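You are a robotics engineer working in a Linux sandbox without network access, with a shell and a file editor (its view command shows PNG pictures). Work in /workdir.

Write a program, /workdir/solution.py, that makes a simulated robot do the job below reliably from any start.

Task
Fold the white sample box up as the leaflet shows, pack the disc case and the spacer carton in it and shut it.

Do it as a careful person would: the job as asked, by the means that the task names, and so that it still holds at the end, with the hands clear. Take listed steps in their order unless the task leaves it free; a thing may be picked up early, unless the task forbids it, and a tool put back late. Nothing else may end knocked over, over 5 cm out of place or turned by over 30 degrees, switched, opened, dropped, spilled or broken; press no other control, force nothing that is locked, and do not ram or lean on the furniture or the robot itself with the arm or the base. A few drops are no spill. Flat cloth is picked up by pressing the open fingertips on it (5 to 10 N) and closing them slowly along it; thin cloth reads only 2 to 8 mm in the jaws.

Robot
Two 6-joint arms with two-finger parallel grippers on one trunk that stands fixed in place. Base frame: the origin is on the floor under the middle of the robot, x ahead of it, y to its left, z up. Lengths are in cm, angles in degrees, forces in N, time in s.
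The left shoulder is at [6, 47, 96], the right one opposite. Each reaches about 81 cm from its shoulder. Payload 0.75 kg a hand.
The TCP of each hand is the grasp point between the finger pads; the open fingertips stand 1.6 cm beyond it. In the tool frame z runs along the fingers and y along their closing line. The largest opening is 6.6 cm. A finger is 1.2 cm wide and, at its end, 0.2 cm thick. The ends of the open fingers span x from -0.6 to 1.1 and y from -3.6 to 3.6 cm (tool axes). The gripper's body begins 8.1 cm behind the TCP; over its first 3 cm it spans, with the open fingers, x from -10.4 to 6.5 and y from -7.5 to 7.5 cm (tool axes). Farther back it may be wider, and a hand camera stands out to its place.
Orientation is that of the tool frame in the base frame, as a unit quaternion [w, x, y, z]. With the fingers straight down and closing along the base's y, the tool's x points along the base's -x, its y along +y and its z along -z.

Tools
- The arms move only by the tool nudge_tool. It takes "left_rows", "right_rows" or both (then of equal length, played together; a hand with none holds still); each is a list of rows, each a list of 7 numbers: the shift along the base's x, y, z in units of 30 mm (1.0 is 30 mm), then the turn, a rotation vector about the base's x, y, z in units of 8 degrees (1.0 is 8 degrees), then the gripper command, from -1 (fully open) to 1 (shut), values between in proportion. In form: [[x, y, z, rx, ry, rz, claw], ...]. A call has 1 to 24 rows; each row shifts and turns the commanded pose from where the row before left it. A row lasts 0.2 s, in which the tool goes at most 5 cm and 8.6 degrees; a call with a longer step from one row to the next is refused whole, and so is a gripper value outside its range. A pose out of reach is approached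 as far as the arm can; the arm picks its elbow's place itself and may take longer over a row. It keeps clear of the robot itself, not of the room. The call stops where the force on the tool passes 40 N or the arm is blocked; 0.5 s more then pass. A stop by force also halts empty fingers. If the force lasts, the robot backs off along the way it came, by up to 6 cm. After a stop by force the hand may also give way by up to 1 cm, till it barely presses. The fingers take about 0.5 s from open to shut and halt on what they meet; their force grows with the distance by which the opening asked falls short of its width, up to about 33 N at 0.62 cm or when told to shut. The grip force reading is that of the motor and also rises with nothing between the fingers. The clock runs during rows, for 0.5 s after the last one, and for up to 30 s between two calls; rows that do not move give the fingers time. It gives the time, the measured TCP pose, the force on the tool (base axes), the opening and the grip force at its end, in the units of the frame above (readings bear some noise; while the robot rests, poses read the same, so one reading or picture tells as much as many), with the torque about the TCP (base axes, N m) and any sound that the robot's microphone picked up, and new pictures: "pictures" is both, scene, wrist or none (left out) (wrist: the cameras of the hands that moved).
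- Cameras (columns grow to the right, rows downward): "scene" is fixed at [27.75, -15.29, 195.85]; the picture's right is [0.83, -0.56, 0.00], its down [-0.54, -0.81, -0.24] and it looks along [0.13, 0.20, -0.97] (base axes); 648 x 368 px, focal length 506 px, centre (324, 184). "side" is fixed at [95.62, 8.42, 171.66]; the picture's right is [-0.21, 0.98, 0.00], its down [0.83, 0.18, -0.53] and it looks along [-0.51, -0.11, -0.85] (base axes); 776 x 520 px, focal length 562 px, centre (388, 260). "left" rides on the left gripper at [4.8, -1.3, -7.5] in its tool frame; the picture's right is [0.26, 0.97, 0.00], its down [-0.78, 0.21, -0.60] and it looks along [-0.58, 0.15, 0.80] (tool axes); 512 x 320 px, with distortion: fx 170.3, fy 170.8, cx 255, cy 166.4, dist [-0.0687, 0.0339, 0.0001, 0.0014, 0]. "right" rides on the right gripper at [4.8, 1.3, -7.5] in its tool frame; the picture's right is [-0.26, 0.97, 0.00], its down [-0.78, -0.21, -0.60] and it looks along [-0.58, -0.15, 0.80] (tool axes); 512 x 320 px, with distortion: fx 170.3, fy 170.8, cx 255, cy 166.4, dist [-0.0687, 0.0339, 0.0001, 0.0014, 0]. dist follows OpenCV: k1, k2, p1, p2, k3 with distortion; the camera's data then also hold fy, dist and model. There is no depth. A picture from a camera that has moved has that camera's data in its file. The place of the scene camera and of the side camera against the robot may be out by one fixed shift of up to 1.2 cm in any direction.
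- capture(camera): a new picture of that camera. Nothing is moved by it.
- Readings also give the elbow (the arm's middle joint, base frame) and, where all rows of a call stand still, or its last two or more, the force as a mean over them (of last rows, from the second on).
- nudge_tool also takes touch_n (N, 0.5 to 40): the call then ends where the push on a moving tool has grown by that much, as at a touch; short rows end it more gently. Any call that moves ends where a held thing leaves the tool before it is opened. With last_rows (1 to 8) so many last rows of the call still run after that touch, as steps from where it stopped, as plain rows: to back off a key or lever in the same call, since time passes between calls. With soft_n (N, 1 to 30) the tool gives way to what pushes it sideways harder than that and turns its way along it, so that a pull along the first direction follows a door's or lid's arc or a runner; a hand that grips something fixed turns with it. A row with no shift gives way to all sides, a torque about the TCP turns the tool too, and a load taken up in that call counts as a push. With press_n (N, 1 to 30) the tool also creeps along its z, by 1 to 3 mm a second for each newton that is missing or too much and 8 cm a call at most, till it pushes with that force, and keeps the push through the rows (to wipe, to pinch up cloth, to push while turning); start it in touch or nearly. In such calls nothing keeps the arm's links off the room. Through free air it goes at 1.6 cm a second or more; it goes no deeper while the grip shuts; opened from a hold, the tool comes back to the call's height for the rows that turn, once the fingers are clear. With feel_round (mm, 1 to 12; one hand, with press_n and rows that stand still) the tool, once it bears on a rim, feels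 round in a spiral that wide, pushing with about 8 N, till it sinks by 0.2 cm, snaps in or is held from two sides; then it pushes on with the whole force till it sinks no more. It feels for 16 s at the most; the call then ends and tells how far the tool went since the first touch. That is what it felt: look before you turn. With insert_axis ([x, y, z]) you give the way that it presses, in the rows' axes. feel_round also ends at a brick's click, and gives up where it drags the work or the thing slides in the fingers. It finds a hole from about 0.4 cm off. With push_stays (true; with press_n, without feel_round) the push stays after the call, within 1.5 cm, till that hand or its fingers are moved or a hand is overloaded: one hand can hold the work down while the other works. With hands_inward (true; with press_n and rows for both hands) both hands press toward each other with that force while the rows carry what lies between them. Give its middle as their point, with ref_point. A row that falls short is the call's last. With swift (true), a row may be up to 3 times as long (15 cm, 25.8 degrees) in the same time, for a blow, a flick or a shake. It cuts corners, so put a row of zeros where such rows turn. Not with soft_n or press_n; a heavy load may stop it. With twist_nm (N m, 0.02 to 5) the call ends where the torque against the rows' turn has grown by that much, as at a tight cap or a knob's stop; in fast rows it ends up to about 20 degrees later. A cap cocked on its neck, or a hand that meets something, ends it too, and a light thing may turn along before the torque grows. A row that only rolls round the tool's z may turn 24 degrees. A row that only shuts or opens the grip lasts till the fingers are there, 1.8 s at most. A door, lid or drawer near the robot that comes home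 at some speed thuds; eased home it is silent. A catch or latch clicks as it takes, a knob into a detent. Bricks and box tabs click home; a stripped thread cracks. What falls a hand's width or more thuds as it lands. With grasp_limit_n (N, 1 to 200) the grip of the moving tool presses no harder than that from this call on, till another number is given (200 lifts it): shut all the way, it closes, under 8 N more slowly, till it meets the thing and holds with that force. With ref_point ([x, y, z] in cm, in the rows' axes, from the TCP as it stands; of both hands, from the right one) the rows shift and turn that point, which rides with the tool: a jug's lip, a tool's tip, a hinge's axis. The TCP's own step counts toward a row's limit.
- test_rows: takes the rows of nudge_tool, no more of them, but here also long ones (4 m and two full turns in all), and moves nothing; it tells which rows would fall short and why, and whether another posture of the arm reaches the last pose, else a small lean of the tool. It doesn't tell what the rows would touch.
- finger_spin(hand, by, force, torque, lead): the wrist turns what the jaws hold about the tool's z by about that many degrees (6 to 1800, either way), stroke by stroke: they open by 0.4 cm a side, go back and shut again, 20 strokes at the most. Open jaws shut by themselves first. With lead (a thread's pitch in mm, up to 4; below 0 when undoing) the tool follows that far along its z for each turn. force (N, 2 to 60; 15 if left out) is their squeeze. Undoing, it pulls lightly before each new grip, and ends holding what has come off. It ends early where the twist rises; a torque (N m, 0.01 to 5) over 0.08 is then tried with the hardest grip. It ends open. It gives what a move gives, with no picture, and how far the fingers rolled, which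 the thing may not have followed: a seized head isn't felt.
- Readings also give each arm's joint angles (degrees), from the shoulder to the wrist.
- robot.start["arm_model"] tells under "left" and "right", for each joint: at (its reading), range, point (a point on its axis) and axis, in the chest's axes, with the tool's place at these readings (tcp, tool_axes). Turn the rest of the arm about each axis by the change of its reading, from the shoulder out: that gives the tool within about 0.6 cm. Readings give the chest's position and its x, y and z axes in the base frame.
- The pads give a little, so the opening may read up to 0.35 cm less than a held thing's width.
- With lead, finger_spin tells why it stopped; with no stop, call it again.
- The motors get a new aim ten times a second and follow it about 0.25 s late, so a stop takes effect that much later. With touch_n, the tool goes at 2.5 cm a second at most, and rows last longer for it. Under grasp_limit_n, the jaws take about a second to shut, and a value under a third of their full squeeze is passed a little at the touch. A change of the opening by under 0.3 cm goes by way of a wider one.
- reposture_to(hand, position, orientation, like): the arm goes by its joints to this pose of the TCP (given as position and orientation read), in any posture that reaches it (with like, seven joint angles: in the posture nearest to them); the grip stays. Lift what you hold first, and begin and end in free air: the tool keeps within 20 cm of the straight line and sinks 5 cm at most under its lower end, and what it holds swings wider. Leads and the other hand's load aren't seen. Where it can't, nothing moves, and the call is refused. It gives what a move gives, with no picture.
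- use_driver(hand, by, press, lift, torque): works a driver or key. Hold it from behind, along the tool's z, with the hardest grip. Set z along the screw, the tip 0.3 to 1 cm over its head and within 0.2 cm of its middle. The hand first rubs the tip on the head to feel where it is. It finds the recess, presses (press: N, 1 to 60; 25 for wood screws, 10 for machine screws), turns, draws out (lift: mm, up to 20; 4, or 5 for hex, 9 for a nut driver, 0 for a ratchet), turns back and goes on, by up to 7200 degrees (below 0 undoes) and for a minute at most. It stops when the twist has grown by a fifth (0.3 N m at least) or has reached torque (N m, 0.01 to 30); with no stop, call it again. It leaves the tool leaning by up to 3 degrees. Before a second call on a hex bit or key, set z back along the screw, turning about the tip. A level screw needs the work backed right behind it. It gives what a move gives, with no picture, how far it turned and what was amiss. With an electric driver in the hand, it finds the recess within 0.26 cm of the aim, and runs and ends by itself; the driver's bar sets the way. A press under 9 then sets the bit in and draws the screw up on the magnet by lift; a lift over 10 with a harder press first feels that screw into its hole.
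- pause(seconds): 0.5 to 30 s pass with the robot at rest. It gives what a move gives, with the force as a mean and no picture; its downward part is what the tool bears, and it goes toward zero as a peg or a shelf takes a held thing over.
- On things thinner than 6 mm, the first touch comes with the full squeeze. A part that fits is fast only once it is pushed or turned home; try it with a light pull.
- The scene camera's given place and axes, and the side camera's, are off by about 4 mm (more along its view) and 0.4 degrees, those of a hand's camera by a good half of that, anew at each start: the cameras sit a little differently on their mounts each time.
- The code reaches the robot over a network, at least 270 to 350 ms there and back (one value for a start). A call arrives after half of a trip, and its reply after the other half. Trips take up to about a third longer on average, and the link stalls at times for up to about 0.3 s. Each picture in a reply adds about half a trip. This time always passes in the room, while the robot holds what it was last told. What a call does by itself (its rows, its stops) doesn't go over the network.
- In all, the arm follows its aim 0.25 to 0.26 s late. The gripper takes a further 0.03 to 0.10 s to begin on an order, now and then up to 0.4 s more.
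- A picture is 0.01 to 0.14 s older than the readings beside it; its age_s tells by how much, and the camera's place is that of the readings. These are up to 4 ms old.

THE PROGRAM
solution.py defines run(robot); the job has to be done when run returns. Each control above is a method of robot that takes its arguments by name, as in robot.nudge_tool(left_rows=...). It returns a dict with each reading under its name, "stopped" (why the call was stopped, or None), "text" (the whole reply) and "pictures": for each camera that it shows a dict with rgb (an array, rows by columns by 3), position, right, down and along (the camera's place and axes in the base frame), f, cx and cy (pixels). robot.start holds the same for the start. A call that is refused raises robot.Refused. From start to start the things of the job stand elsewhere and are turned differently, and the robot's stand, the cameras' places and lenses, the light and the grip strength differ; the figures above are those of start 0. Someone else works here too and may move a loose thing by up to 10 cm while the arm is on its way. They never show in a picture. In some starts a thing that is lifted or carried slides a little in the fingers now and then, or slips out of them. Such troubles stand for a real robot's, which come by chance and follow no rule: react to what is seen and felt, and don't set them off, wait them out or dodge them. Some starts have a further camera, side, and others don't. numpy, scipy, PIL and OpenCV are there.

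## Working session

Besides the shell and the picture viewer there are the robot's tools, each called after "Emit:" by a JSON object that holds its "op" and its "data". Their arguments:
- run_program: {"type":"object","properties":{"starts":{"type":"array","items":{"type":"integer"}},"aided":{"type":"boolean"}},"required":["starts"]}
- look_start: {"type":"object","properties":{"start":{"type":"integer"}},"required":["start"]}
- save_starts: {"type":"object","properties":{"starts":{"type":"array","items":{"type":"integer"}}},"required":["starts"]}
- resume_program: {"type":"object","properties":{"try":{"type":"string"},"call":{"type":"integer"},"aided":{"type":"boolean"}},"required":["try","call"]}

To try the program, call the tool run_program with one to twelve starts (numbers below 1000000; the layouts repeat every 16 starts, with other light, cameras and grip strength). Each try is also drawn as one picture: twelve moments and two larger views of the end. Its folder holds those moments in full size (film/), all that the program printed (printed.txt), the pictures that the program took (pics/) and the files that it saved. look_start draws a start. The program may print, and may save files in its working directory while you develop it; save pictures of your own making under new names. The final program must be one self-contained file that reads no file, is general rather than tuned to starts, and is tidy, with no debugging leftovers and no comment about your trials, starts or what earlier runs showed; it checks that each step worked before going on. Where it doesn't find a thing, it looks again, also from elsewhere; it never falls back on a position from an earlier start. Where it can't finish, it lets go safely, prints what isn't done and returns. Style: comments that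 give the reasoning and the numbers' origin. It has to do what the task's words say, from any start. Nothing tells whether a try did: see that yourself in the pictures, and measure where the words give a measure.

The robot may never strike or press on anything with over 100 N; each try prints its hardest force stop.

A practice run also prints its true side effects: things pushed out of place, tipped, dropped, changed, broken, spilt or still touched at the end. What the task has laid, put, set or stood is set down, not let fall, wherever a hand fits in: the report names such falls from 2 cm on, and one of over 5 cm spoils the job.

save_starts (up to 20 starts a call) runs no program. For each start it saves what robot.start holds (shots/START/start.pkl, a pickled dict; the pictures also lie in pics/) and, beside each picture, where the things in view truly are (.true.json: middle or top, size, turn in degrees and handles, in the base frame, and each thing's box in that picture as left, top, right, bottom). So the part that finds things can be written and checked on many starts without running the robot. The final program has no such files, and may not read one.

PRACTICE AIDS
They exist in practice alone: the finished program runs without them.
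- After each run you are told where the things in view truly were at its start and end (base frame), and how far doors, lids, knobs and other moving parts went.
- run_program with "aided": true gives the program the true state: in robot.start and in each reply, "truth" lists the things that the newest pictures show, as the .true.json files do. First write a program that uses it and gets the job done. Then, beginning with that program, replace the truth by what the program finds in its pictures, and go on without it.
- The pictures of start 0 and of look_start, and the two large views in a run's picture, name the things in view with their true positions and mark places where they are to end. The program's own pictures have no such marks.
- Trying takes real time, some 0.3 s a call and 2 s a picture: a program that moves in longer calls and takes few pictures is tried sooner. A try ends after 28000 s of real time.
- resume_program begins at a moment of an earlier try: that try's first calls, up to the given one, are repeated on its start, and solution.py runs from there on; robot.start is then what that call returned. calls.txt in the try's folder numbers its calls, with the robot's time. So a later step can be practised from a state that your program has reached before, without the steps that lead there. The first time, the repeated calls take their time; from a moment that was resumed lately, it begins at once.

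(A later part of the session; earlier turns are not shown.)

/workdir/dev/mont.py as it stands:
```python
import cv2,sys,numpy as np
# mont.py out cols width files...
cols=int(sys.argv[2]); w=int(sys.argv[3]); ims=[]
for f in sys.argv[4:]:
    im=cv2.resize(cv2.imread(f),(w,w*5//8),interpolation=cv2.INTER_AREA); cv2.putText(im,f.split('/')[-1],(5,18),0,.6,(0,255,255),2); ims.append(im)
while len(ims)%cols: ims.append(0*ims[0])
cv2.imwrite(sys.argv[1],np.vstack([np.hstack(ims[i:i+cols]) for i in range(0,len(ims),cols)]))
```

```bash
cd /workdir; sed -n '/^class Tracker/,$p' src/d_vision.py; cat src/c_box.py | sed -n 1,75p
```

```text
class Tracker:
    """A Kalman filter over the box, its hinges, the arms' joint errors and the cameras' mounts.

    It is fed with the distances between the edges of the modelled box and those in a picture.
    """

    STEP = 0.5      # px between the samples across an edge

    def __init__(self, arms):
        self.arms = arms
        degree = np.radians(1)
        self.play = vec(0.15, 0.15, 0.2, 0.5, 0.5, 0.6) * degree
        spreads = {"box": vec(1, 1, 0.3, 3 * degree), "hinges": np.full(len(HINGES), 0.2 * degree)}
        for hand in HANDS:
            spreads[hand + " zero"] = vec(1.5, 1, 1.5, 3.5, 3, 3) * degree
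            spreads[hand + " play"] = self.play
            spreads[hand] = np.r_[[0.25] * 3, [0.2 * degree] * 3]
        for camera in ("scene", "side"):
            spreads[camera] = np.r_[[0.7] * 3, [0.3 * degree] * 3]
        ends = np.cumsum([len(s) for s in spreads.values()])
        self.at = {name: slice(end - len(s), end) for (name, s), end in zip(spreads.items(), ends)}
        self.P = np.diag(np.concatenate(list(spreads.values())) ** 2)
        self.x = np.zeros(len(self.P))
        self.x[2] = TABLE
        self.seen_at = {hand: arms[hand].q.copy() for hand in HANDS}
        self.rng = np.random.default_rng(0)
        self.share = 0.0        # of the marks that the last fit expected, the part that it found
        self.count = 0          # their number
        self.merit = 0.0        # that number less half of those expected

    # -- what is believed

    def box(self):
        """Axes and origin of the box frame."""
        return turn(EZ * self.x[3]), self.x[:3].copy()

    def angles(self):
        return dict(zip(HINGES, np.degrees(self.x[self.at["hinges"]])))

    def index(self, hinge):
        return self.at["hinges"].start + HINGES.index(hinge)

    def placed(self, angles=None):
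        """For each panel, the rotation and shift from flat coordinates to the base frame."""
        B, c = self.box()
        return {name: (B @ R, B @ t + c) for name, (R, t) in fold({**self.angles(), **(angles or {})}).items()}

    def expect(self, hinge, angle, spread):
        i = self.index(hinge)
        self.P[i, :] = self.P[:, i] = 0
        self.x[i], self.P[i, i] = np.radians(angle), np.radians(spread) ** 2

    def put(self, B, c):
        self.x[:2], self.x[3] = c[:2], np.arctan2(B[1, 0], B[0, 0])

    def disturb(self, shift, spin):
        """The box may have slid by about this much."""
        self.P[[0, 1, 3], [0, 1, 3]] += vec(shift, shift, np.radians(spin)) ** 2

    def age(self, hand, least=0.0):
        """The play in the joints is taken up anew as an arm moves or is loaded."""
        q, part = self.arms[hand].q, self.at[hand + " play"]
        keep = np.exp(-np.degrees(np.linalg.norm(q - self.seen_at[hand])) / 60 - least)
        self.seen_at[hand] = q.copy()
        self.x[part] *= keep
        self.P[part, :] *= keep
        self.P[:, part] *= keep
        self.P[part, part] += np.diag(self.play ** 2 * (1 - keep ** 2))
        self.publish()

    def publish(self):
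        for hand in HANDS:
            self.arms[hand].error = self.x[self.at[hand + " zero"]] + self.x[self.at[hand + " play"]]

    # -- measuring

    def aim(self, view):
        """Puts the view's camera where it is believed to be.

        Returns the twists (turn, shift at the origin) by which each state moves the camera.
        """
        twists = np.zeros((len(self.x), 6))
        R, p = view.given
        if view.name in HANDS:
            arm = self.arms[view.name]
            p0, R0 = arm.links(arm.q)[:2]
            p1, R1, axes, points = arm.links(arm.q + arm.error)
            R, p = R1 @ R0.T @ R, p1 + R1 @ R0.T @ (p - p0)
            for part in (" zero", " play"):
                twists[self.at[view.name + part]] = np.hstack([axes, cross(points, axes)])
        mount = self.x[self.at[view.name]]
        view.R, view.p = R @ turn(mount[3:]), p + R @ mount[:3]
        twists[self.at[view.name]] = np.block([[np.zeros((3, 3)), R.T], [R.T, cross(view.p, R.T)]])
        return twists

    def hide(self, view):
        """Marks where the robot is in the way. The floor beyond the table may be as dark as the
        robot, and seen from above the robot may shine."""
        self.aim(view)
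        near = np.zeros_like(view.dark)
        for hand, arm in self.arms.items():
            if hand == view.name:
                p, R = arm.pose()
                for s in (1, -1):
                    hull = view.pixels((FINGER_HULL + arm.gap / 2 * EY) * [1, s, 1] @ R.T + p)
                    cv2.fillConvexPoly(near, cv2.convexHull(hull.astype(np.int32)), 1)
                continue
            balls = arm.balls(arm.q)
            for uv, depth, radius in zip(view.pixels(balls), (balls - view.p) @ view.R[:, 2], RADII):
                if depth > radius:
                    cv2.circle(near, tuple(uv.astype(int).tolist()), int(view.focal[0] * (radius + 2 * (view.name in HANDS)) / depth), 1, -1)
        view.dark = view.dark & near if view.name in HANDS else view.dark | near

    def outline(self, view, placed):
        """The visible marks: place, pixel, normal in the picture, panel, px per cm across them,
        and their kind (0: white against brown, 1: against another panel, 2: a dark line)."""
        X, R = marks(placed)
        out, up = np.einsum("nij,nj->ni", R, MARK_NORMAL), R[:, :, 2]
        distance, facing = np.linalg.norm(X - view.p, axis=1), ((view.p - X) * up).sum(1)
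        # The cut faces are brown, so the white ends at the rim of the face turned to the camera.
        # Of a flap that is seen edge on, the inner rim shows against the blank behind it.
        edge_on = np.abs(facing) < 0.1 * distance
        rim = up * (CARD / 2 * np.where(edge_on, 1, np.sign(facing)))[:, None]
        usable = ~edge_on | (MARK_SORT == CUT) & (((view.p - X) * out).sum(1) > 0.5 * distance) & (view.name in HANDS)
        X, along, out = X + rim, cross(up, out), np.where(edge_on[:, None], -up, out)
        uv = view.pixels(X)
        tangent = view.pixels(X + 0.05 * along) - uv
        normal = tangent[:, ::-1] * [1, -1] / (np.linalg.norm(tangent, axis=1)[:, None] + 1e-9)
        scale = ((view.pixels(X + 0.05 * out) - uv) * normal).sum(1) / 0.05
        normal, scale = normal * np.sign(scale)[:, None], np.abs(scale)
        bent = np.r_[0, np.abs(self.x[self.at["hinges"]])][MARK_HINGE]
        shown = np.choose(MARK_SORT, (True, bent > 0.4, (bent < 0.1) & (facing > 0) & (scale > 3.5)))
        keep = np.flatnonzero(usable & shown & view.shows(uv) & ((X - view.p) @ view.R[:, 2] > 2) & (scale > 0.7))
        margin = out[keep] * np.minimum(2.5 / scale[keep], 1.5)[:, None]
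        within, beside = ((first_hit(placed, view.p, X[keep] + s * margin)[1] - 1) * distance[keep] for s in (-0.6, 1))
        sort = MARK_SORT[keep]
        brown = (sort == CUT) & (((view.pixels(X - 2 * rim) - uv) * normal).sum(1)[keep] > 0.9)       # px of cut face in sight
        free = (within > -0.3) & np.isfinite(within) & (beside > np.where(brown, -0.3, vec(0.6, 1e9, -0.3)[sort]))
        keep, kind = keep[free], np.where(sort == LINE, 2, np.isfinite(beside) & ~brown)[free]
        return X[keep], uv[keep], normal[keep], MARK_PANEL[keep], scale[keep], kind

    def gradients(self, view, twists, placed, X, uv, normal, panel):
        """How far each state moves each point across its edge, in px."""
        g = np.stack([((view.pixels(X + 0.01 * e) - uv) * normal).sum(1) / 0.01 for e in np.eye(3)], 1)
        lever = np.hstack([cross(X, g), g])
        J = -lever @ twists.T
        J[:, :3] += g
        J[:, 3] += lever @ np.r_[EZ, cross(self.x[:3], EZ)]
        for name in HINGES:
            _, hinge, out, _ = PANELS[name]
            R, t = placed[name]
            axis = R @ cross(out, EZ)
            moved = np.isin(panel, [i for i, other in enumerate(NAMES) if name in chain(other)])
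            J[:, self.index(name)] = moved * (lever @ np.r_[axis, cross(R @ hinge + t, axis)])
        return J

    def profiles(self, view, uv, normal, scale, kind, radius):
        """How clearly (1: well) each mark shows at each offset across it, out to radius px."""
        offsets = np.arange(-radius - 6, radius + 6.1, self.STEP)
        grid = uv[:, None] + normal[:, None] * offsets[:, None]
        along = normal[:, None, ::-1] * [1, -1]
        shade = sum(view.sample(view.blue, grid + k * along) for k in (-1.5, 0, 1.5)) / 3
        level = cv2.dilate(shade, np.ones((1, 13))) + 0.1 * view.white
        slope = -np.gradient(shade, self.STEP, axis=1) / level
        # Against wood the board is brighter by half or more; against board only shading differs.
        strength = np.where(kind[:, None] == 0, np.maximum(slope, 0) / 0.09, np.abs(slope) / 0.04)
        for i in np.flatnonzero(kind == 2):     # a crease is 0.5 cm wide and about a tenth darker
            width = np.clip(0.17 * scale[i], 1, 3) / self.STEP
            strength[i] = np.maximum(gaussian_filter1d(shade[i], width, order=2), 0) * width ** 2 / level[i] / 0.02
        dark = (view.sample(view.dark, grid, 0) > 0) & (kind[:, None] < 2)
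        strength[dark | ~view.shows(grid, 1)] = 0
        return offsets[12:-12], strength[:, 12:-12]

    def search(self, J, offsets, strength, root, prior):
        """The shift of the state, within its uncertainty, that lays most points on edges."""
        U, size, Vt = np.linalg.svd(J @ root, full_matrices=False)
        n = max(1, min(8, int((size > 0.5 * len(J) ** 0.5).sum())))
        moves, best = U[:, :n] * size[:n], np.zeros(n)
        rows = np.arange(len(J))
        for scale in (1.3, 0.6, 0.3, 0.15):
            blur = max(1.0, 0.22 * scale * size[0] / len(J) ** 0.5) / self.STEP
            field = cv2.dilate(np.minimum(strength, 1), np.ones((1, int(blur) | 1)))
            field = cv2.GaussianBlur(field, (2 * int(2 * blur) + 1, 1), blur)
            tries = best + scale * self.rng.standard_normal((1200, n))
            tries[0] = best
            at = np.rint((tries @ moves.T - offsets[0]) / self.STEP).astype(int).clip(0, len(offsets) - 1)
            score = field[rows, at].sum(1) - 0.3 * ((tries + Vt[:n] @ prior) ** 2).sum(1)
            best = tries[score.argmax()]
        return Vt[:n].T @ best

    def find_fingers(self, view):
        """Tells where a hand's camera sits, from the outline of the open fingers in its picture."""
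        arm, part = self.arms[view.name], self.at[view.name]
        if np.trace(self.P[part, part][:3, :3]) < 0.07 ** 2:
            return
        self.aim(view)
        p, R = arm.pose()
        X, along, core = (a @ R.T for a in FINGER_OUTLINE)
        X, shift = X + p, np.zeros(3)
        image = cv2.GaussianBlur(view.rgb.max(2), (0, 0), 0.6)
        for radius in (10, 7, 4, 2.5, 2):
            uv = view.pixels(X - view.R @ shift)
            normal = (view.pixels(X - view.R @ shift + 0.05 * along) - uv)[:, ::-1] * [1, -1]
            normal *= (np.sign(((uv - view.pixels(core + p - view.R @ shift)) * normal).sum(1))
                       / np.linalg.norm(normal, axis=1))[:, None]
            offsets = np.arange(-radius, radius + 0.1, 0.25)
            slope = np.gradient(view.sample(image, uv[:, None] + normal[:, None] * offsets[:, None], 3), axis=1)
            miss, found = offsets[slope.argmax(1)], slope.max(1) > 0.02 * view.white
            J = np.stack([((view.pixels(X - view.R @ (shift + 0.01 * e)) - uv) * normal).sum(1) / 0.01 for e in np.eye(3)], 1)
            step = np.zeros(3)
            for _ in range(4):
                weight = found / (1 + ((miss - J @ step) / (radius / 5)) ** 2)
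                H = J.T @ (J * weight[:, None]) + 4 * np.eye(3)
                step = np.linalg.solve(H, J.T @ (weight * miss))
            shift += step
        if (found & (np.abs(miss - J @ step) < 0.7)).mean() > 0.8:
            rows = np.eye(len(self.x))[part][:3]
            gain = self.P @ rows.T @ np.linalg.inv(rows @ self.P @ rows.T + np.linalg.inv(H) + 0.02 ** 2 * np.eye(3))
            self.x += gain @ shift
            self.P -= gain @ rows @ self.P
            self.publish()

    def update(self, view):
        """Fits the model to a picture. A fit that finds too few marks changes nothing."""
        if view.name in HANDS:
            self.age(view.name, 0.15)
        start = self.x.copy()
        values, vectors = np.linalg.eigh(self.P)
        root = vectors * np.sqrt(np.maximum(values, 0))
        z = np.zeros(len(start))        # the change of the state, in standard deviations
        for radius in (None, None, 6, 4, 3, 2.5):
            twists, placed = self.aim(view), self.placed()
            X, uv, normal, panel, scale, kind = self.outline(view, placed)
            if len(X) < 15:
                found = np.zeros(0, bool)
                break
            J = self.gradients(view, twists, placed, X, uv, normal, panel)
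            A = J @ root
            if radius is None:
                spread = np.linalg.norm(A, axis=1).mean()
                if spread > 1.2:
                    offsets, strength = self.profiles(view, uv, normal, scale, kind, int(min(70, 4 * spread + 4)))
                    z = z + self.search(J, offsets, strength, root, z)
            else:
                offsets, strength = self.profiles(view, uv, normal, scale, kind, radius)
                rows = np.arange(len(X))
                peak = (strength * np.exp(-0.5 * (offsets / radius) ** 2)).argmax(1).clip(1, len(offsets) - 2)
                for _ in range(2):
                    peak = (peak - 1 + strength[rows[:, None], peak[:, None] + [-1, 0, 1]].argmax(1)).clip(1, len(offsets) - 2)
                a, b, c = (strength[rows, peak + k] for k in (-1, 0, 1))
                found = (b > 0.35) & (b >= a) & (b >= c) & (a > 0) & (c > 0)
                miss = offsets[peak] + self.STEP * 0.5 * (a - c) / np.minimum(a - 2 * b + c, -1e-9) * found
                step = np.zeros(len(z))
                for _ in range(5):
                    # Neighbouring points share their errors, so each counts as 1 px uncertain.
                    weight = found * np.minimum(b, 1) * np.where(kind == 0, 1, 0.4) / (1 + ((miss - A @ step) / (radius / 4)) ** 2)
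                    H = A.T @ (A * weight[:, None]) + np.eye(len(z))
                    step = np.linalg.solve(H, A.T @ (weight * miss) - z)
                z = z + step
                found &= np.abs(miss - A @ step) < 1.2
            self.x = start + root @ z
            self.publish()
        clear = view.sample(view.dark, uv, 0) == 0
        self.share, self.count = found.sum() / max(1, clear.sum()), found.sum()
        self.last = uv, found, z
        if self.count < 20 or self.share < 0.45:
            self.x, self.share, self.merit = start, 0.0, -np.inf
            self.publish()
        else:
            self.P = root @ np.linalg.solve(H, root.T)
            self.merit = (found - 0.5 * clear)[kind < 2].sum()      # lines would favour flat hinges
        self.aim(view)

    def support(self, view, hinge, angle):
        """How well the edges that a hinge carries show where they would be at this angle."""
        _, uv, normal, panel, scale, kind = self.outline(view, self.placed({hinge: angle}))
        part = np.isin(panel, [i for i, name in enumerate(NAMES) if hinge in chain(name)]) & (view.sample(view.dark, uv, 0) == 0)
        if not part.any():
            return 0.0
        offsets, strength = self.profiles(view, uv[part], normal[part], scale[part], kind[part], 6)
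        return ((np.minimum(strength, 1) * np.exp(-0.5 * (offsets / 5) ** 2)).max(1) - 0.4).sum()

    def best_case(self, view, cases, bonus):
        """Fits a picture with each of several cases, given as hinge: (guess, spread), and keeps
        the one that explains most, with what bonus adds for it. Returns that case."""
        before, fits = (self.x, self.P), []
        for case in cases:
            self.x, self.P = (a.copy() for a in before)
            for hinge, guess in case.items():
                self.expect(hinge, *guess)
            self.update(view)
            fits.append((self.merit + bonus(), self.x, self.P, self.share, self.count, self.last, case))
        _, self.x, self.P, self.share, self.count, self.last, case = max(fits, key=lambda fit: fit[0])
        self.publish()
        self.aim(view)
        return case

    def scan(self, view, guesses):
        """Fits a picture with guesses for some hinges. A fit only finds edges near where they are
        expected, and a flap may have slipped from the finger, so each hinge's other angles are
        searched for rivals."""
        def likely():
            return -2.5 * sum(np.log(1 + ((self.angles()[hinge] - guess) / spread) ** 2) for hinge, (guess, spread) in guesses.items())

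        before = self.x, self.P
        case = self.best_case(view, [guesses], likely)
        for hinge in guesses:
            now, angles = self.angles()[hinge], np.arange(-60 if hinge in EARS else 0, 125, 3)
            scores = np.array([self.support(view, hinge, angle) for angle in angles])
            peaks = (scores == maximum_filter1d(scores, 5)) & (np.abs(angles - now) > 4) & (scores > max(2, self.support(view, hinge, now) / 2))
            if peaks.any():
                self.x, self.P = before
                rivals = angles[peaks][np.argsort(-scores[peaks])[:3]]
                case = self.best_case(view, [case] + [{**case, hinge: (angle, 3)} for angle in rivals], likely)

# ---------------------------------------------------------------- the box

CARD = 0.3      # thickness of the board; every hinge lies in its middle
TABLE = 74.0


def make_panels():
    """The blank lying flat: name -> (parent, point on the hinge, outward direction, outline).

    The box frame has its origin on the table under the floor's middle, y toward the lid and x
    toward the right side. The sizes were measured in close pictures of the blank.
    """
    def both(half):
        return half + [(-x, y) for x, y in half[::-1]]

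    panels = {
        "floor": (None, (0, 0), (0, 0), both([(9.15, -9.15), (9.15, 9.15)])),
        "front": ("floor", (0, -9.15), (0, -1), both([(9.25, -14.24), (9.25, -9.15)])),
        "top": ("front", (0, -14.24), (0, -1), both([(8.89, -14.93), (8.89, -14.24)])),
        "inner": ("top", (0, -14.93), (0, -1), both([(3.2, -19.87), (3.2, -20.16), (6.85, -20.16), (6.85, -19.87),
                                                     (8.61, -19.87), (8.89, -14.93)])),
        "back": ("floor", (0, 9.15), (0, 1), both([(9.2, 9.15), (9.2, 14.27)])),
        "lid": ("back", (0, 14.27), (0, 1), both([(8.68, 14.27), (8.68, 31.52)])),
        "tuck": ("lid", (0, 31.52), (0, 1), both([(8.24, 31.52), (7.05, 35.83)])),
    }
    for name, s in (("right", 1), ("left", -1)):
        def mirrored(outline, t=1):
            return [(s * x, t * y) for x, y in outline][::s * t]

        panels[name + " side"] = ("floor", (s * 9.15, 0), (s, 0),
                                  mirrored([(9.15, -8.8), (14.26, -8.8), (14.26, 8.8), (9.15, 8.8)]))
        for end, t, tip in (("front", -1, 14.83), ("back", 1, 14.67)):
            panels[f"{name} {end} ear"] = (name + " side", (s * 11.7, t * 8.8), (0, t), mirrored(
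                [(9.5, 8.8), (14.07, 8.8), (14.07, tip - 2), (13.07, tip), (9.5, tip)], t))
        panels[name + " wing"] = ("lid", (s * 8.68, 23), (s, 0), mirrored(
            [(8.68, 14.8), (9.94, 15.22), (11.12, 16.33), (12.07, 17.75), (13.0, 19.59), (13.0, 29.21), (8.68, 30.93)]))
    return {name: (parent, vec(*hinge, CARD / 2), vec(*out, 0), np.array(outline, float))
            for name, (parent, hinge, out, outline) in panels.items()}


PANELS = make_panels()
NAMES = list(PANELS)
HINGES = NAMES[1:]


def fold(angles):
    """For each panel, the rotation and shift from flat coordinates to the box frame."""
    placed = {"floor": (np.eye(3), np.zeros(3))}
    for name in HINGES:
        parent, hinge, out, _ = PANELS[name]
        R0, t0 = placed[parent]
        R = R0 @ rot(cross(out, EZ), angles.get(name, 0))
        placed[name] = R, R0 @ hinge + t0 - R @ hinge
    return placed


def chain(name):
    """The hinges between a panel and the floor."""
    return [] if name == "floor" else [name] + chain(PANELS[name][0])


def make_marks(spacing=0.45):
    """Points along what a picture shows of the box: cut edges, folds, and dark lines on the inner
    face. Each has its panel, its hinge (0: none), its sort, its place on the flat blank and its
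    normal. A hinge shows as a line while it lies flat and as a fold when it is bent."""
    lines = []
    for name, (parent, _, _, outline) in PANELS.items():
        joints = [(n, *PANELS[n][1:3]) for n in HINGES if n == name or PANELS[n][0] == name]
        for a, b in zip(outline, np.roll(outline, -1, 0)):
            hinges = [n for n, at, way in joints if max(abs((e - at[:2]) @ way[:2]) for e in (a, b)) < 0.02]
            if not hinges:
                lines.append((name, "floor", CUT, a, b))
            else:
                sorts = [FOLD] + [LINE] * (hinges[0] == name and name not in ("top", "inner"))
```

```bash
cd /workdir; cp -r src bak/src_1055; for s in 141 142 143 144 145 146 147 148 149 150 151 152; do echo $s $(head -c 330 runs/066_start$s/printed.txt | head -1); done; dev/step 066_start142 lid 'back|lid|tuck|LW|RW|LBE|RBE' 50
```

```text
141 tuck 137 [42,-3,-4] ls 160 [40,-2,-3] rs 293 lbe 21 rbe 24 lfe 21 rfe 30 inner 117 raise 16 front 64 lw 104 rw 92 STOP@1155 lbe 21 rbe 23 back 23 STOP@1257 STOP@1298 STOP@1352 STOP@1407 STOP@1459 STOP@1507 dc 33 sc 31 STOP@1627 STOP@1654
142 ls 240 rs 126 lbe 26 [42,-3,0] rbe 43 lfe 25 rfe 21 [42,-2,1] [38,-1,-5] inner 212 raise 19 front 64 tuck 100 lw 68 rw 98 back 21 dc 30 sc 30 STOP@1252 STOP@1292 lid 38
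143 STOP@425 STOP@759 STOP@1085 STOP@1423 ls 252
144 rs 160 [43,-2,10] ls 185 lbe 24 rbe 33 lfe 23 rfe 31 inner 178 raise 20 [37,3,24] front 67 STOP@1163 tuck 66 [43,-4,7] lw 100 rw 93 back 20 dc 33 STOP@1494 [43,-1,7] sc 75 STOP@1596 STOP@1634 STOP@1684
145 STOP@412 STOP@763 STOP@1196
146 ls 177 rs 109 [41,-1,15] lbe 30 rbe 18 lfe 24 rfe 21 inner 139 raise 18 [37,4,24] front 68 STOP@1018 tuck 13 [46,3,20] lw 95 rw 86 back 18 dc 32 [46,5,23] sc 40 STOP@1361 STOP@1375 lid 3
147 ls 115 rs 118 [40,-1,12] lbe 33 rbe 26 lfe 18 rfe 23 inner 141 raise 18 [44,-1,13] front 75 tuck 86 lw 92 rw 113 [40,1,20] back 34 dc 38 sc 76 STOP@1112 STOP@1170 STOP@1213 STOP@1256 STOP@1297 STOP@1341 STOP@1387
148 STOP@59 STOP@482 STOP@848 STOP@1223 STOP@1572 ls 120
149 rs 133 [41,12,-15] ls 111 lbe 19 rbe 24 lfe 24 rfe 20 inner 176 [42,1,1] raise 28 front 63 tuck 90 lw 87 rw 90 back 23 dc 32 STOP@994 sc 28 lid 39
150 rs 172 [41,-8,19] [40,-7,21] [41,-10,15] ls 138 lbe 30 rbe 21 lfe 21 rfe 22 inner 128 raise 17 [36,-3,22] front 67 tuck 147 [49,3,55] lw 301 [48,3,52] rw 126 back 23 dc 31 sc 32 [46,3,25] lid 57
151 ls 133 rs 113 STOP@345 STOP@353 STOP@357 STOP@361 STOP@365 STOP@369 STOP@373
152 STOP@46 tuck 115 [43,-2,12] ls 171 rs 251 lbe 24 rbe 30 lfe 29 rfe 20 inner 102 raise 17 STOP@894 STOP@956 front 49 [42,-3,7] lw 122 rw 101 back 19 dc 33 STOP@1319 sc 24 lid 38
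==== #1209 lid
 #1211 seen 4 26 0.7 gap 6.59 g0 F [ 0. -1. 0.] miss [-0.07 0.06 0.16] LBE=85 back=26 LW=90 lid=-1 RBE=86 RW=92 tuck=82 box 38.8 0.2 0
 #1214 seen 14 7 0.7 gap 6.59 g0 F [ 1. -0. 1.] miss [-0.07 0.06 0.16] LBE=85 back=26 LW=90 lid=-1 RBE=86 RW=92 tuck=82 box 38.8 0.2 0
#1214 chose ('left', (0, ([-0. , 0.37, 0.93]), ([ 0. , 0.93, -0.37]))) ('right', (([ 0. , -8.65, 5.67]), ([-0. , -0.57, 0.82]), ([ 1., -0., -0.])))
 #1233 over 143.0 gap 0.00 g20 F [ 0. 0. -1.] miss [0.1 0.17 0.19] LBE=90 back=90 LW=90 lid=50 RBE=90 RW=92 tuck=82 box 38.7 0.1 1
 #1235 hover 162.0 gap 0.00 g19 F [ 3. -2. 0.] miss [ 0.01 -0.13 0.31] LBE=90 back=90 LW=90 lid=69 RBE=90 RW=92 tuck=82 box 38.7 0.0 0
 #1236 near 162.0 gap 0.00 g19 F [-2. -1. 1.] miss [-0.12 -0.12 0.08] LBE=90 back=90 LW=90 lid=69 RBE=90 RW=92 tuck=82 box 38.7 0.0 0
 #1237 push 3.0 gap 0.00 g19 F [-1. -1. -1.] miss [-0.02 -0.11 -0.16] LBE=90 back=90 LW=90 lid=69 RBE=90 RW=92 tuck=97 box 38.7 0.0 0
 #1238 push 4.9 gap 0.00 g19 F [-1. -1. 0.] miss [-0.02 -0.08 -0.07] LBE=90 back=90 LW=90 lid=69 RBE=90 RW=92 tuck=106 box 38.7 0.0 0
 #1239 push 5.0 gap 0.00 g20 F [2. 0. 0.] miss [ 0.23 -0.04 0.01] LBE=90 back=90 LW=90 lid=69 RBE=90 RW=92 tuck=114 box 38.7 0.0 0
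 #1240 push 3.4 gap 0.00 g19 F [ 0. -1. -2.] miss [ 0.14 -0.2 -0.1 ] LBE=90 back=90 LW=90 lid=69 RBE=90 RW=92 tuck=112 box 38.7 0.0 0
 #1241 down 165.0 gap 0.00 g19 F [ 3. -3. 2.] miss [ 0.09 -0.05 0.39] LBE=90 back=88 LW=90 lid=74 RBE=90 RW=92 tuck=112 box 38.7 0.0 0
 #1242 push 4.6 gap 0.00 g20 F [ 1. 0. -1.] miss [0.02 0.07 0.05] LBE=90 back=88 LW=90 lid=75 RBE=90 RW=92 tuck=111 box 38.7 0.0 0
 #1243 in 168.5 gap 0.00 g19 F [1. 1. 1.] miss [0.07 0.12 0.49] LBE=90 back=86 LW=90 lid=79 RBE=90 RW=92 tuck=111 box 38.7 0.0 0
 #1244 left 168.5 gap 0.00 g20 F [0. 0. 0.] miss [0.07 0.11 0.51] LBE=90 back=86 LW=90 lid=79 RBE=90 RW=92 tuck=86 box 38.7 0.0 0
 #1245 pressed 0.0 gap 0.00 g20 F [-3. 5. 23.] miss [ 0.35 -0.41 2.23] LBE=90 back=90 LW=90 lid=75 RBE=90 RW=92 tuck=85 box 39.0 -0.4 0
 #1249 seen 82 55 0.8 gap 0.00 g19 F [ 2. -2. 1.] miss [-0.26 0.04 0.39] LBE=90 back=78 LW=90 lid=58 RBE=90 RW=92 tuck=81 box 39.0 -0.4 0
 #1252 seen 48 48 0.9 gap 6.59 g0 F [ 2. 1. -0.] miss [ 0.23 -0.01 0.17] LBE=87 back=50 LW=90 lid=46 RBE=90 RW=92 tuck=81 box 39.0 -0.4 0
 #1252 STOP the lid has not stayed shut 0.0 gap 6.59 g0 F [ 2. 1. -0.] miss [ 0.23 -0.01 0.17] LBE=87 back=50 LW=90 lid=46 RBE=90 RW=92 tuck=81 box 39.0 -0.4 0
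 #1254 seen 48 48 0.9 gap 6.59 g0 F [ 2. 1. -0.] miss [ 0.23 -0.01 0.17] LBE=87 back=50 LW=90 lid=46 RBE=90 RW=92 tuck=81 box 39.0 -0.4 0
 #1255 seen 48 48 0.9 gap 6.59 g0 F [ 2. 1. -0.] miss [ 0.23 -0.01 0.17] LBE=87 back=50 LW=90 lid=46 RBE=90 RW=92 tuck=81 box 39.0 -0.4 0
==== #1257 lid
 #1259 seen 48 48 0.9 gap 6.59 g0 F [ 2. 1. -0.] miss [ 0.23 -0.01 0.17] LBE=87 back=50 LW=90 lid=46 RBE=90 RW=92 tuck=81 box 39.0 -0.4 0
 #1260 seen 48 48 0.9 gap 6.59 g0 F [ 2. 1. -0.] miss [ 0.23 -0.01 0.17] LBE=87 back=50 LW=90 lid=46 RBE=90 RW=92 tuck=81 box 39.0 -0.4 0
#1260 chose ('left', (0, ([-0. , 0.37, 0.93]), ([ 0. , 0.93, -0.37]))) ('right', (([ 0. , -8.65, 5.67]), ([-0. , -0.57, 0.82]), ([ 1., -0., -0.])))
 #1273 over 143.0 gap 0.00 g19 F [-4. 18. 9.] miss [2.85 2.92 0.9 ] LBE=105 back=67 LW=87 lid=58 RBE=105 RW=88 tuck=81 box 41.0 -1.9 0
 #1275 hover 162.0 gap 0.00 g19 F [ 2. -3. -0.] miss [-0.38 -0.16 -0.05] LBE=89 back=86 LW=88 lid=75 RBE=105 RW=89 tuck=81 box 41.0 -1.8 0
 #1276 near 162.0 gap 0.00 g26 F [0. 0. 0.] miss [-0.13 -0.03 -0.08] LBE=89 back=86 LW=88 lid=75 RBE=105 RW=89 tuck=83 box 41.0 -1.8 0
 #1277 push 1.7 gap 0.00 g26 F [-1. -0. -1.] miss [ 0.11 -0.25 -0.14] LBE=89 back=86 LW=88 lid=75 RBE=105 RW=89 tuck=98 box 41.0 -1.8 0
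 #1278 push 4.1 gap 0.00 g26 F [-2. -2. 0.] miss [-0.03 -0.14 -0.16] LBE=89 back=86 LW=88 lid=75 RBE=105 RW=89 tuck=109 box 41.0 -1.8 0
 #1279 push 5.0 gap 0.00 g26 F [-1. -2. 0.] miss [ 0.16 -0.09 -0.09] LBE=89 back=86 LW=88 lid=75 RBE=105 RW=89 tuck=118 box 41.0 -1.8 0
 #1280 push 4.7 gap 0.00 g26 F [ 0. -1. -0.] miss [ 0.21 -0.06 -0.07] LBE=89 back=86 LW=88 lid=75 RBE=105 RW=89 tuck=118 box 41.1 -1.8 0
 #1281 down 165.0 gap 0.00 g19 F [-1. 1. 1.] miss [-0.25 -0.12 0.15] LBE=89 back=86 LW=88 lid=77 RBE=105 RW=89 tuck=123 box 41.1 -1.8 0
 #1282 push 3.5 gap 0.00 g26 F [-1. -1. -0.] miss [-0.03 0.03 0.05] LBE=89 back=86 LW=88 lid=77 RBE=105 RW=89 tuck=118 box 41.1 -1.8 0
 #1283 in 168.5 gap 0.00 g19 F [ 0. -0. 2.] miss [-0.23 -0.16 0.22] LBE=89 back=86 LW=88 lid=80 RBE=105 RW=89 tuck=125 box 41.1 -1.8 0
 #1284 left 168.5 gap 0.00 g19 F [-1. -0. -0.] miss [-0.22 -0.15 0.25] LBE=89 back=86 LW=88 lid=80 RBE=105 RW=89 tuck=89 box 41.1 -1.8 0
 #1285 pressed 0.0 gap 0.00 g19 F [-2. 2. 24.] miss [ 0.05 -0.6 2.05] LBE=90 back=90 LW=88 lid=76 RBE=105 RW=89 tuck=94 box 41.3 -2.0 0
 #1289 seen 77 65 0.6 gap 0.00 g19 F [ 0. -0. -0.] miss [-0.13 -0.1 0.33] LBE=89 back=79 LW=88 lid=58 RBE=105 RW=89 tuck=86 box 41.3 -2.0 0
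 #1292 seen 51 49 0.8 gap 6.59 g0 F [-2. -0. -1.] miss [-0.13 -0.01 0.12] LBE=87 back=79 LW=88 lid=47 RBE=105 RW=89 tuck=86 box 41.3 -2.0 0
 #1292 STOP the lid has not stayed shut 1.0 gap 6.59 g0 F [-2. -0. -1.] miss [-0.13 -0.01 0.12] LBE=87 back=79 LW=88 lid=47 RBE=105 RW=89 tuck=86 box 41.3 -2.0 0
 #1294 seen 51 49 0.9 gap 6.59 g0 F [-2. -0. -1.] miss [-0.13 -0.01 0.12] LBE=87 back=79 LW=88 lid=47 RBE=105 RW=89 tuck=86 box 41.3 -2.0 0
 #1295 seen 58 42 0.9 gap 6.59 g0 F [-2. -0. -1.] miss [-0.13 -0.01 0.12] LBE=87 back=79 LW=88 lid=47 RBE=105 RW=89 tuck=86 box 41.3 -2.0 0
==== #1297 lid
 #1299 seen 52 49 0.9 gap 6.59 g0 F [-2. -0. -1.] miss [-0.13 -0.01 0.12] LBE=87 back=79 LW=88 lid=47 RBE=105 RW=89 tuck=86 box 41.3 -2.0 0
 #1300 seen 52 49 0.9 gap 6.59 g0 F [-2. -0. -1.] miss [-0.13 -0.01 0.12] LBE=87 back=79 LW=88 lid=47 RBE=105 RW=89 tuck=86 box 41.3 -2.0 0
#1300 chose ('left', (0, ([-0. , 0.53, 0.85]), ([ 0. , 0.85, -0.53]))) ('right', (([ 0. , -8.65, 5.67]), ([-0. , -0.57, 0.82]), ([ 1., -0., -0.])))
 #1315 over 143.0 gap 0.00 g20 F [0. 0. 1.] miss [0.48 0.59 0.4 ] LBE=94 back=63 LW=87 lid=60 RBE=94 RW=87 tuck=85 box 39.8 -6.9 0
 #1317 hover 162.0 gap 0.00 g19 F [-0. 3. 12.] miss [1.13 0.44 2.05] LBE=104 back=65 LW=86 lid=59 RBE=104 RW=87 tuck=85 box 39.9 -8.7 0
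 #1319 near 162.0 gap 0.00 g21 F [-1. -1. -1.] miss [ 0.06 -0.03 -0.02] LBE=104 back=66 LW=86 lid=59 RBE=105 RW=86 tuck=85 box 39.9 -8.7 0
 #1320 push 0.1 gap 0.00 g20 F [-0. -0. 0.] miss [-0.24 0.13 -0.01] LBE=104 back=66 LW=86 lid=58 RBE=105 RW=86 tuck=85 box 39.9 -8.7 0
```

```bash
cd /workdir; dev/step 066_start147 back 'back|lid|tuck|LW|RW|LBE|RBE' 16 | cut -c1-170; dev/step 066_start147 lid 'back|lid|tuck|LW|RW' 14| cut -c1-150;  echo; dev/step 066_start144 lid 'back|lid|tuck|LW|RW|LBE|RBE' 20| cut -c1-170; echo;  dev/step 066_start146 lid 'back|lid|tuck|LW|RW' 24 | grep -v push| cut -c1-170
```

```text
==== #941 back
 #950 drawn 2.0 gap 0.20 g31 F [ 2. 1. -1.] miss [-0.09 -0.02 -0.24] RBE=84 back=-1 RW=94 LBE=87 LW=92 tuck=85 box 40.8 1.5 0
#954 measured left side guess 89 seen 88.9+-0.6 true 89.5; fit 0.73 122 box off [-0.48 -0.19] -0.2
#954 chose ('left', ('right wing', 0, 15, -1)) ('right', (([-3. , -2. , 0.45]), ([-0. , -0.31, 0.95]), ([ 1., -0., 0.])))
 #968 pinched 0.0 gap 0.23 g16 F [ 1. -0. -1.] miss [-0.09 0.28 -0.12] RBE=84 RW=90 LBE=87 LW=92 tuck=85 box 40.6 1.2 0
 #969 lid 24.2 gap 0.23 g15 F [-0. 1. -2.] miss [ 0.01 0.22 -0.16] RBE=84 back=19 RW=90 lid=4 LBE=87 LW=92 tuck=85 box 40.6 1.2 0
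 #970 lid 53.1 gap 0.23 g16 F [-0. 2. -4.] miss [ 0.09 0.46 -0.26] RBE=84 back=44 RW=90 lid=5 LBE=87 LW=92 tuck=85 box 40.6 1.2 0
 #971 lid 82.0 gap 0.23 g15 F [-2. 3. -2.] miss [ 0.17 0.35 -0.02] RBE=84 back=71 RW=90 lid=5 LBE=88 LW=92 tuck=78 box 40.6 1.2 0
 #974 seen 26 1 0.7 gap 3.05 g0 F [-0. 1. -1.] miss [-0.06 0.1 -0.11] RBE=85 back=26 RW=90 lid=-1 LBE=88 LW=92 tuck=78 box 40.5 1.2 0
==== #1092 lid
 #1094 seen 26 3 1.0 gap 5.85 g0 F [-1. 2. -0.] miss [ 0.02 -0.12 0.42] back=26 RW=90 lid=-1 LW=92 tuck=78 box 40.5 1.2 0
 #1097 seen 26 4 0.9 gap 6.60 g0 F [ 1. -0. 1.] miss [ 0.23 -0.12 0.32] back=26 RW=90 lid=-1 LW=92 tuck=78 box 40.5 1.2 0
#1097 chose ('left', (0, ([-0. , 0.37, 0.93]), ([ 0. , 0.93, -0.37]))) ('right', (([ 0. , -8.65, 5.67]), ([-0. , -0.57, 0.82]), ([ 1., -0., -0.])))
 #1112 STOP the box is not where it was 0.0 gap 0.23 g31 F [-0. 10. 3.] miss [ 0.26 0.2 -0.07] back=26 RW=90 lid=-6 LW=92 tuck=63 box 40.5 0.9 0
 #1116 seen 21 -1 0.9 gap 1.23 g0 F [-1. 1. 1.] miss [-0.13 -0.21 0.15] back=26 RW=90 lid=-3 LW=92 tuck=69 box 40.5 0.9 0
 #1119 seen 10 7 0.9 gap 6.60 g0 F [-0. 1. -1.] miss [-0.1 -0.26 -0. ] back=16 RW=90 lid=-3 LW=92 tuck=69 box 40.5 0.9 0
==== #1121 lid
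 #1123 seen 21 -1 0.9 gap 6.60 g0 F [-0. 1. -1.] miss [-0.11 -0.25 -0. ] back=16 RW=90 lid=-3 LW=92 tuck=69 box 40.5 0.9 0
 #1124 seen 10 8 0.9 gap 6.60 g0 F [-0. 1. -1.] miss [-0.11 -0.26 -0. ] back=16 RW=90 lid=-3 LW=92 tuck=69 box 40.5 0.9 0
#1124 chose ('left', (0, ([-0. , 0.37, 0.93]), ([ 0. , 0.93, -0.37]))) ('right', (([ 0. , -8.65, 5.67]), ([-0. , -0.57, 0.82]), ([ 1., -0., -0.])))
 #1148 over 143.0 gap 0.00 g24 F [-1. 2. 0.] miss [-0.29 0.21 -0.17] back=3 RW=90 lid=-4 LW=92 tuck=44 box 40.5 0.9 0
 #1150 hover 162.0 gap 0.00 g24 F [ 1. -3. -1.] miss [-0.23 0.01 -0.03] back=3 RW=90 lid=-4 LW=92 tuck=44 box 40.5 0.9 0
 #1154 near 162.0 gap 0.00 g24 F [ 3. -0. -1.] miss [ 0. -0.06 -0.11] back=3 RW=90 lid=-4 LW=92 tuck=44 box 40.5 0.9 0

==== #1576 lid
 #1578 seen 18 -8 0.8 gap 5.84 g0 F [-2. 6. -0.] miss [ 0.18 -0. 0.49] RBE=86 back=19 RW=100 lid=-2 LBE=86 tuck=75 LW=89 box 42.2 -0.6 0
 #1581 seen 19 -8 0.8 gap 6.59 g0 F [-2. 1. -1.] miss [0.1 0.15 0.11] RBE=86 back=19 RW=100 lid=-2 LBE=86 tuck=75 LW=89 box 42.2 -0.6 0
#1581 chose ('left', (0, ([-0. , 0.37, 0.93]), ([ 0. , 0.93, -0.37]))) ('right', (([ 0. , -8.65, 5.67]), ([-0. , -0.57, 0.82]), ([ 1., -0., -0.])))
 #1596 STOP the box is not where it was 0.0 gap 0.29 g33 F [ -0. -13. 14.] miss [ 0.28 -1.3 0.7 ] RBE=86 back=19 RW=100 lid=-4 LBE=86 tuck=60 LW=89 box 42.2 -0.6 0
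 #1600 seen 14 -9 0.7 gap 1.28 g0 F [0. 0. 1.] miss [ 0.5 0.63 -0.11] RBE=86 back=19 RW=100 lid=-3 LBE=86 tuck=66 LW=89 box 42.1 -0.5 0
 #1603 seen 4 1 0.7 gap 6.59 g0 F [-1. -1. 1.] miss [ 0.47 0.56 -0.14] RBE=86 back=5 RW=100 lid=-3 LBE=86 tuck=66 LW=89 box 42.1 -0.5 0
==== #1606 lid
 #1608 seen 4 1 0.7 gap 6.59 g0 F [-1. -1. 1.] miss [ 0.47 0.56 -0.14] RBE=86 back=5 RW=100 lid=-3 LBE=86 tuck=66 LW=89 box 42.1 -0.5 0
 #1609 seen 4 1 0.7 gap 6.59 g0 F [-1. -1. 1.] miss [ 0.47 0.56 -0.14] RBE=86 back=5 RW=100 lid=-3 LBE=86 tuck=66 LW=89 box 42.1 -0.5 0
#1609 chose ('left', (0, ([-0. , 0.53, 0.85]), ([ 1., 0., -0.]))) ('right', (([ 0. , -8.65, 5.67]), ([-0. , -0.57, 0.82]), ([ 1., -0., -0.])))
 #1634 stopped in row 22 (left hand): the force on the tool passed its limit at 40 N (the readings are from after the stop); the commanded pose is now the measured one
 #1634 STOP stopped in row 22 (left hand): the force on the tool passed its limit at 40 N (the readings are from after the stop); the commanded pose is now the measured o
 #1640 seen 52 54 0.8 gap 1.68 g0 F [-1. 1. 1.] miss [0.11 0.29 0.69] RBE=92 back=56 RW=100 lid=50 LBE=95 tuck=83 LW=88 box 43.3 -1.2 0
 #1643 seen 27 15 0.8 gap 6.59 g0 F [-0. 0. 0.] miss [-0.11 0.21 0.01] RBE=87 back=17 RW=100 lid=25 LBE=86 tuck=83 LW=88 box 43.3 -1.2 0
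==== #1645 lid
 #1647 seen 27 15 0.8 gap 6.59 g0 F [-0. 0. 0.] miss [-0.11 0.21 0.01] RBE=87 back=17 RW=100 lid=25 LBE=86 tuck=83 LW=88 box 43.3 -1.2 0
 #1648 seen 27 15 0.8 gap 6.59 g0 F [-0. 0. 0.] miss [-0.11 0.21 0.01] RBE=87 back=17 RW=100 lid=25 LBE=86 tuck=83 LW=88 box 43.3 -1.2 0
#1648 chose ('left', (0, ([-0. , 0.53, 0.85]), ([ 1., 0., -0.]))) ('right', (([ 0. , -8.65, 5.67]), ([-0. , -0.57, 0.82]), ([ 1., -0., -0.])))
 #1663 over 143.0 gap 0.00 g21 F [-4. 16. 15.] miss [3.23 2.44 1.96] RBE=87 back=64 RW=100 lid=60 LBE=108 tuck=83 LW=86 box 46.0 -2.9 0

==== #1316 lid
 #1318 seen 3 24 0.9 gap 5.83 g0 F [-0. 2. -1.] miss [0.01 0.04 0.28] back=26 lid=-1 LW=90 RW=95 tuck=86 box 45.3 4.3 0
 #1321 seen 3 24 0.8 gap 6.60 g0 F [ 1. -0. 2.] miss [ 0.27 -0.15 0.46] back=26 lid=-1 LW=90 RW=95 tuck=86 box 45.3 4.3 0
#1321 chose ('left', (0, ([-0. , 0.53, 0.85]), ([ 1., 0., -0.]))) ('right', (([ 0. , -8.65, 5.67]), ([-0. , -0.57, 0.82]), ([ 1., -0., -0.])))
 #1342 over 143.0 gap 0.00 g20 F [-0. 3. -1.] miss [ 0.3 0.26 -0.08] back=90 lid=52 LW=90 RW=94 tuck=86 box 45.3 4.2 2
 #1344 hover 162.0 gap 0.00 g20 F [ 1. 1. -0.] miss [0.13 0.03 0.2 ] back=90 lid=70 LW=90 RW=94 tuck=86 box 45.4 4.2 0
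 #1345 near 162.0 gap 0.00 g20 F [ 5. 1. -1.] miss [ 0.07 0. -0.17] back=90 lid=70 LW=90 RW=94 tuck=86 box 45.4 4.2 0
 #1350 down 165.0 gap 0.00 g20 F [ 1. -1. 1.] miss [ 0.16 -0.08 0.2 ] back=89 lid=75 LW=90 RW=94 tuck=103 box 45.3 4.2 0
 #1352 in 168.5 gap 0.00 g20 F [-1. 3. 1.] miss [ 0.14 -0.05 0.36] back=88 lid=78 LW=90 RW=94 tuck=102 box 45.3 4.2 0
 #1353 left 168.5 gap 0.00 g20 F [-0. 2. 0.] miss [ 0.14 -0.07 0.39] back=88 lid=78 LW=90 RW=94 tuck=94 box 45.3 4.2 0
 #1354 pressed 0.0 gap 0.00 g19 F [ 1. -1. 7.] miss [ 0.03 0.23 -0.3 ] back=88 lid=94 LW=90 RW=94 tuck=87 box 45.3 4.2 0
 #1358 seen 89 89 0.7 gap 0.00 g19 F [-1. 1. -1.] miss [0.02 0.09 0.04] back=88 lid=93 LW=90 RW=94 tuck=87 box 45.3 4.2 0
 #1361 seen 88 54 0.8 gap 6.58 g0 F [ 0. 0. -1.] miss [ 0.28 -0.18 0.38] back=88 lid=93 LW=90 RW=94 tuck=87 box 45.3 4.2 0
 #1361 STOP the lid has not stayed shut 0.0 gap 6.58 g0 F [ 0. 0. -1.] miss [ 0.28 -0.18 0.38] back=88 lid=93 LW=90 RW=94 tuck=87 box 45.3 4.2 0
 #1363 seen 88 54 0.8 gap 6.58 g0 F [ 0. 0. -1.] miss [ 0.28 -0.18 0.38] back=88 lid=93 LW=90 RW=94 tuck=87 box 45.3 4.2 0
 #1364 seen 89 58 0.7 gap 6.58 g0 F [ 0. 0. -1.] miss [ 0.28 -0.18 0.38] back=88 lid=93 LW=90 RW=94 tuck=87 box 45.3 4.2 0
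==== #1366 lid
 #1368 seen 88 58 0.7 gap 6.58 g0 F [ 0. 0. -1.] miss [ 0.28 -0.18 0.38] back=88 lid=93 LW=90 RW=94 tuck=87 box 45.3 4.2 0
 #1369 seen 88 58 0.8 gap 6.58 g0 F [ 0. 0. -1.] miss [ 0.28 -0.18 0.38] back=88 lid=93 LW=90 RW=94 tuck=87 box 45.3 4.2 0Traceback (most recent call last):
  File "<string>", line 6, in <module>
    l=re.sub(r'np\.\w+\(([^)]*)\)|array',lambda m:m[1] or '',l); print(re.sub(' +',' ',l)[:210])
                                                                 ~~~~~^^^^^^^^^^^^^^^^^^^^^^^^^^
BrokenPipeError: [Errno 32] Broken pipe
```

```bash
cd /workdir; sed -n '/def room/,$p' src/f_plan.py; cat dev/head.py; ls runs/066_start146/pics | tail -12;  ls runs/066_start142/pics | tail -5
```

```text
    def room(self, hand, route):
        """Along a route of postures, the clearance from solids, other arm, table and box."""
        arm, other = self.arms[hand], self.arms[HANDS[hand == "left"]]
        p, R = arm.links(route + arm.error)[:2]
        balls = arm.balls(route)
        points = np.concatenate([balls, p[:, None] + arm.held @ R.transpose(0, 2, 1)], 1)
        radii = np.r_[RADII, np.zeros(len(arm.held))]
        B, c = self.tracker.box()
        walls = cdist(((points - c) @ B).reshape(-1, 3), self.walls).min(1, initial=99).reshape(points.shape[:2])
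        return np.array([self.clearance(points, radii), between(balls, other.balls(other.q)) - 1.5,
                         (points[..., 2] - radii).min(1) - TABLE - 1.5, (walls - radii).min(1)])

    def travel(self, hand, p, R, opening=None):
        """Goes to a pose by the joints. Routes by way of two more postures are tried, shortest
        first, for one that passes everything by 2.5 cm, or near its ends by as much as they do."""
        arm = self.arms[hand]
        if arm.load.any():
            self.withdraw(hand)
        goal, _, reach = arm.ik(p, R)
        if reach < 0:
            raise Stopped("a pose is out of the %s arm's reach" % hand)
        first, goal = arm.goal, goal - arm.error
        self.walls = standing(self.tracker.angles())[::2]
        ends = self.room(hand, np.array([first, goal])) - 0.4
        rng = self.tracker.rng
        lifts = [(0, 0), (0.06, 0), (0.12, 0), (0.25, 0), (0.45, 0.2), (0.7, 0.4), (0.5, 0.7), (1, 0.8)]
        detours = [np.tile(vec(0, -lift, tuck, 0, 0, 0), (2, 1)) for lift, tuck in lifts]
        detours += [size * (vec(0, -0.6, 0.3, 0, 0, 0) + vec(0.4, 0.3, 0.4, 0.3, 0.3, 0) * rng.standard_normal((2, 6)))
                    for size in np.linspace(0.2, 1.2, 250)]
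        least = np.inf
        for detour in detours:
            corners = [first, first + detour[0], goal + detour[1], goal]
            route = np.vstack([np.linspace(a, b, int(np.abs(b - a).max() / 0.09) + 2)[1:]
                               for a, b in zip(corners, corners[1:]) if np.abs(b - a).max() > 0] or [goal])
            beyond = np.maximum(arm.limits[:, 0] - route, route - arm.limits[:, 1]).max()
            wanted = np.minimum(*(ends[:, [i]] + 5 * np.abs(route - q).max(1) for i, q in enumerate((first, goal)))).clip(None, 2.5)
            lack = (wanted - self.room(hand, route)).max(1).clip(0).sum() + 50 * max(0, beyond)
            if lack < least:
                least, best = lack, route
            if not lack:
                break
        if least > 3:
            raise Failed("the %s hand finds no free way" % hand)
        self.lack = least
        # The fingers open only when they are well away from where they were.
        openings = np.where((np.arange(len(best)) < len(best) // 2) | (opening is None), arm.opening, opening or 0.0)
        self.play(hand, [arm.lead_to(q, gap, np.zeros(3)) for q, gap in zip(best, openings)] + arm.lead_to_rest())

    def park(self, *hands):
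        """High beside its own shoulder, a hand is out of the cameras' and the other hand's way."""
        for hand in hands:
            arm = self.arms[hand]
            p = arm.shoulder + vec(21, -8 * np.sign(arm.shoulder[1]), 9)
            if np.linalg.norm(arm.pose()[0] - p) > 3:
                self.travel(hand, p, DOWN, OPEN)
import glob,pickle,json,sys
for f in sorted(glob.glob('/workdir/src/[a-y]_*.py')): exec(compile(open(f).read(),f,'exec'))
np.set_printoptions(precision=2,suppress=True,linewidth=200)
def start(s): return pickle.load(open(f'/workdir/shots/{s}/start.pkl','rb'))
def truth(s):
    T={}
    for c in start(s)['pictures']:
        for t in json.load(open(f'/workdir/shots/{s}/pics/000_{c}.true.json'))['things']: T[t['name']]=t
    return T
def load_state(path,cls=None):
    src=open('/workdir/dev/devlib.py').read(); a=src.index('def dec('); b=src.index('def dumps'); exec(src[a:b],globals())
    d,n,T=dec(pickle.load(open(path,'rb')),{}); cls=cls or Folder; g=cls.__new__(cls); g.__dict__.update(d); g.T=T; return g
def load_view(png):
    j=json.load(open(png[:-4]+'.json')); j['rgb']=cv2.imread(png)[...,::-1]; return View(png[:-4].split('_')[-1],j)
def drawfit(g,view,name,k=2):
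    im=cv2.resize(view.rgb[...,::-1].astype('u1'),None,fx=k,fy=k,interpolation=cv2.INTER_CUBIC); uv,found,_=g.tracker.last
    for u,f in zip(uv,found): cv2.circle(im,(int((u[0]+.5)*k),int((u[1]+.5)*k)),1,(0,200,0) if f else (0,0,255),-1)
    cv2.imwrite(name,im)
def pic_for(run,n,cam):
    """The saved picture nearest to overlay v<n><cam>.jpg."""
    o=cv2.resize(cv2.imread('%s/v%03d%s.jpg'%(run,n,cam[0])),(64,40),interpolation=cv2.INTER_AREA).astype(float); best=(1e9,None)
    for f in glob.glob('%s/pics/*_%s.png'%(run,cam)):
        k=int(f.split('/')[-1].split('_')[0])
        if -5<k-n<140: best=min(best,(np.abs(cv2.resize(cv2.imread(f),(64,40),interpolation=cv2.INTER_AREA)-o).mean(),f))
    return best[1]
def state_before(run,n,cls=None):
    ks=[int(m[1]) for f in glob.glob(run+'/state_*.pkl') for m in [re.search(r'state_(\d+).pkl',f)] if m]
    return load_state('%s/state_%d.pkl'%(run,max(k for k in ks if k<=n)),cls or Job)
def set_arm(g,run,n):
    L=pickle.load(open(run+'/log.pkl','rb'))[1]; r=[l for l in L if l['n']<=n][-1]['r']
    for h,a in g.arms.items(): a.read(r); g.tracker.age(h)
def arm_from_view(g,v):
    s=1 if v.name=='right' else -1
    C=np.array([[-.26*s,.97,0],[-.78,-.21*s,-.6],[-.58,-.15*s,.8]]).T; U,_,Vt=np.linalg.svd(C); C=U@Vt
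    R=v.given[0]@C.T; p=v.given[1]-R@vec(4.8,1.3*s,-7.5)+R@TIP; a=g.arms[v.name]; a.q=a.ik(p,R)[0]; g.tracker.age(v.name)
973_left.json
973_left.png
975_left.json
975_left.png
977_left.json
977_left.png
987_left.json
987_left.png
991_left.json
991_left.png
993_left.json
993_left.png
987_left.png
996_scene.json
996_scene.png
997_left.json
997_left.png
```

```bash
cd /workdir; a=$(ls runs/066_start146/pics/*scene.png | sort -t/ -k4 -n | tail -1); b=$(ls runs/066_start142/pics/*scene.png | sort -t/ -k4 -n | tail -1); c=$(ls runs/066_start141/pics/*scene.png | sort -t/ -k4 -n | tail -1); d=$(ls runs/066_start149/pics/*scene.png | sort -t/ -k4 -n | tail -1); echo $a $b $c; python3 dev/mont.py dev/m0.png 2 640 $a $b $c $d
```

```text
runs/066_start146/pics/1439_scene.png runs/066_start142/pics/1390_scene.png runs/066_start141/pics/1757_scene.png
```

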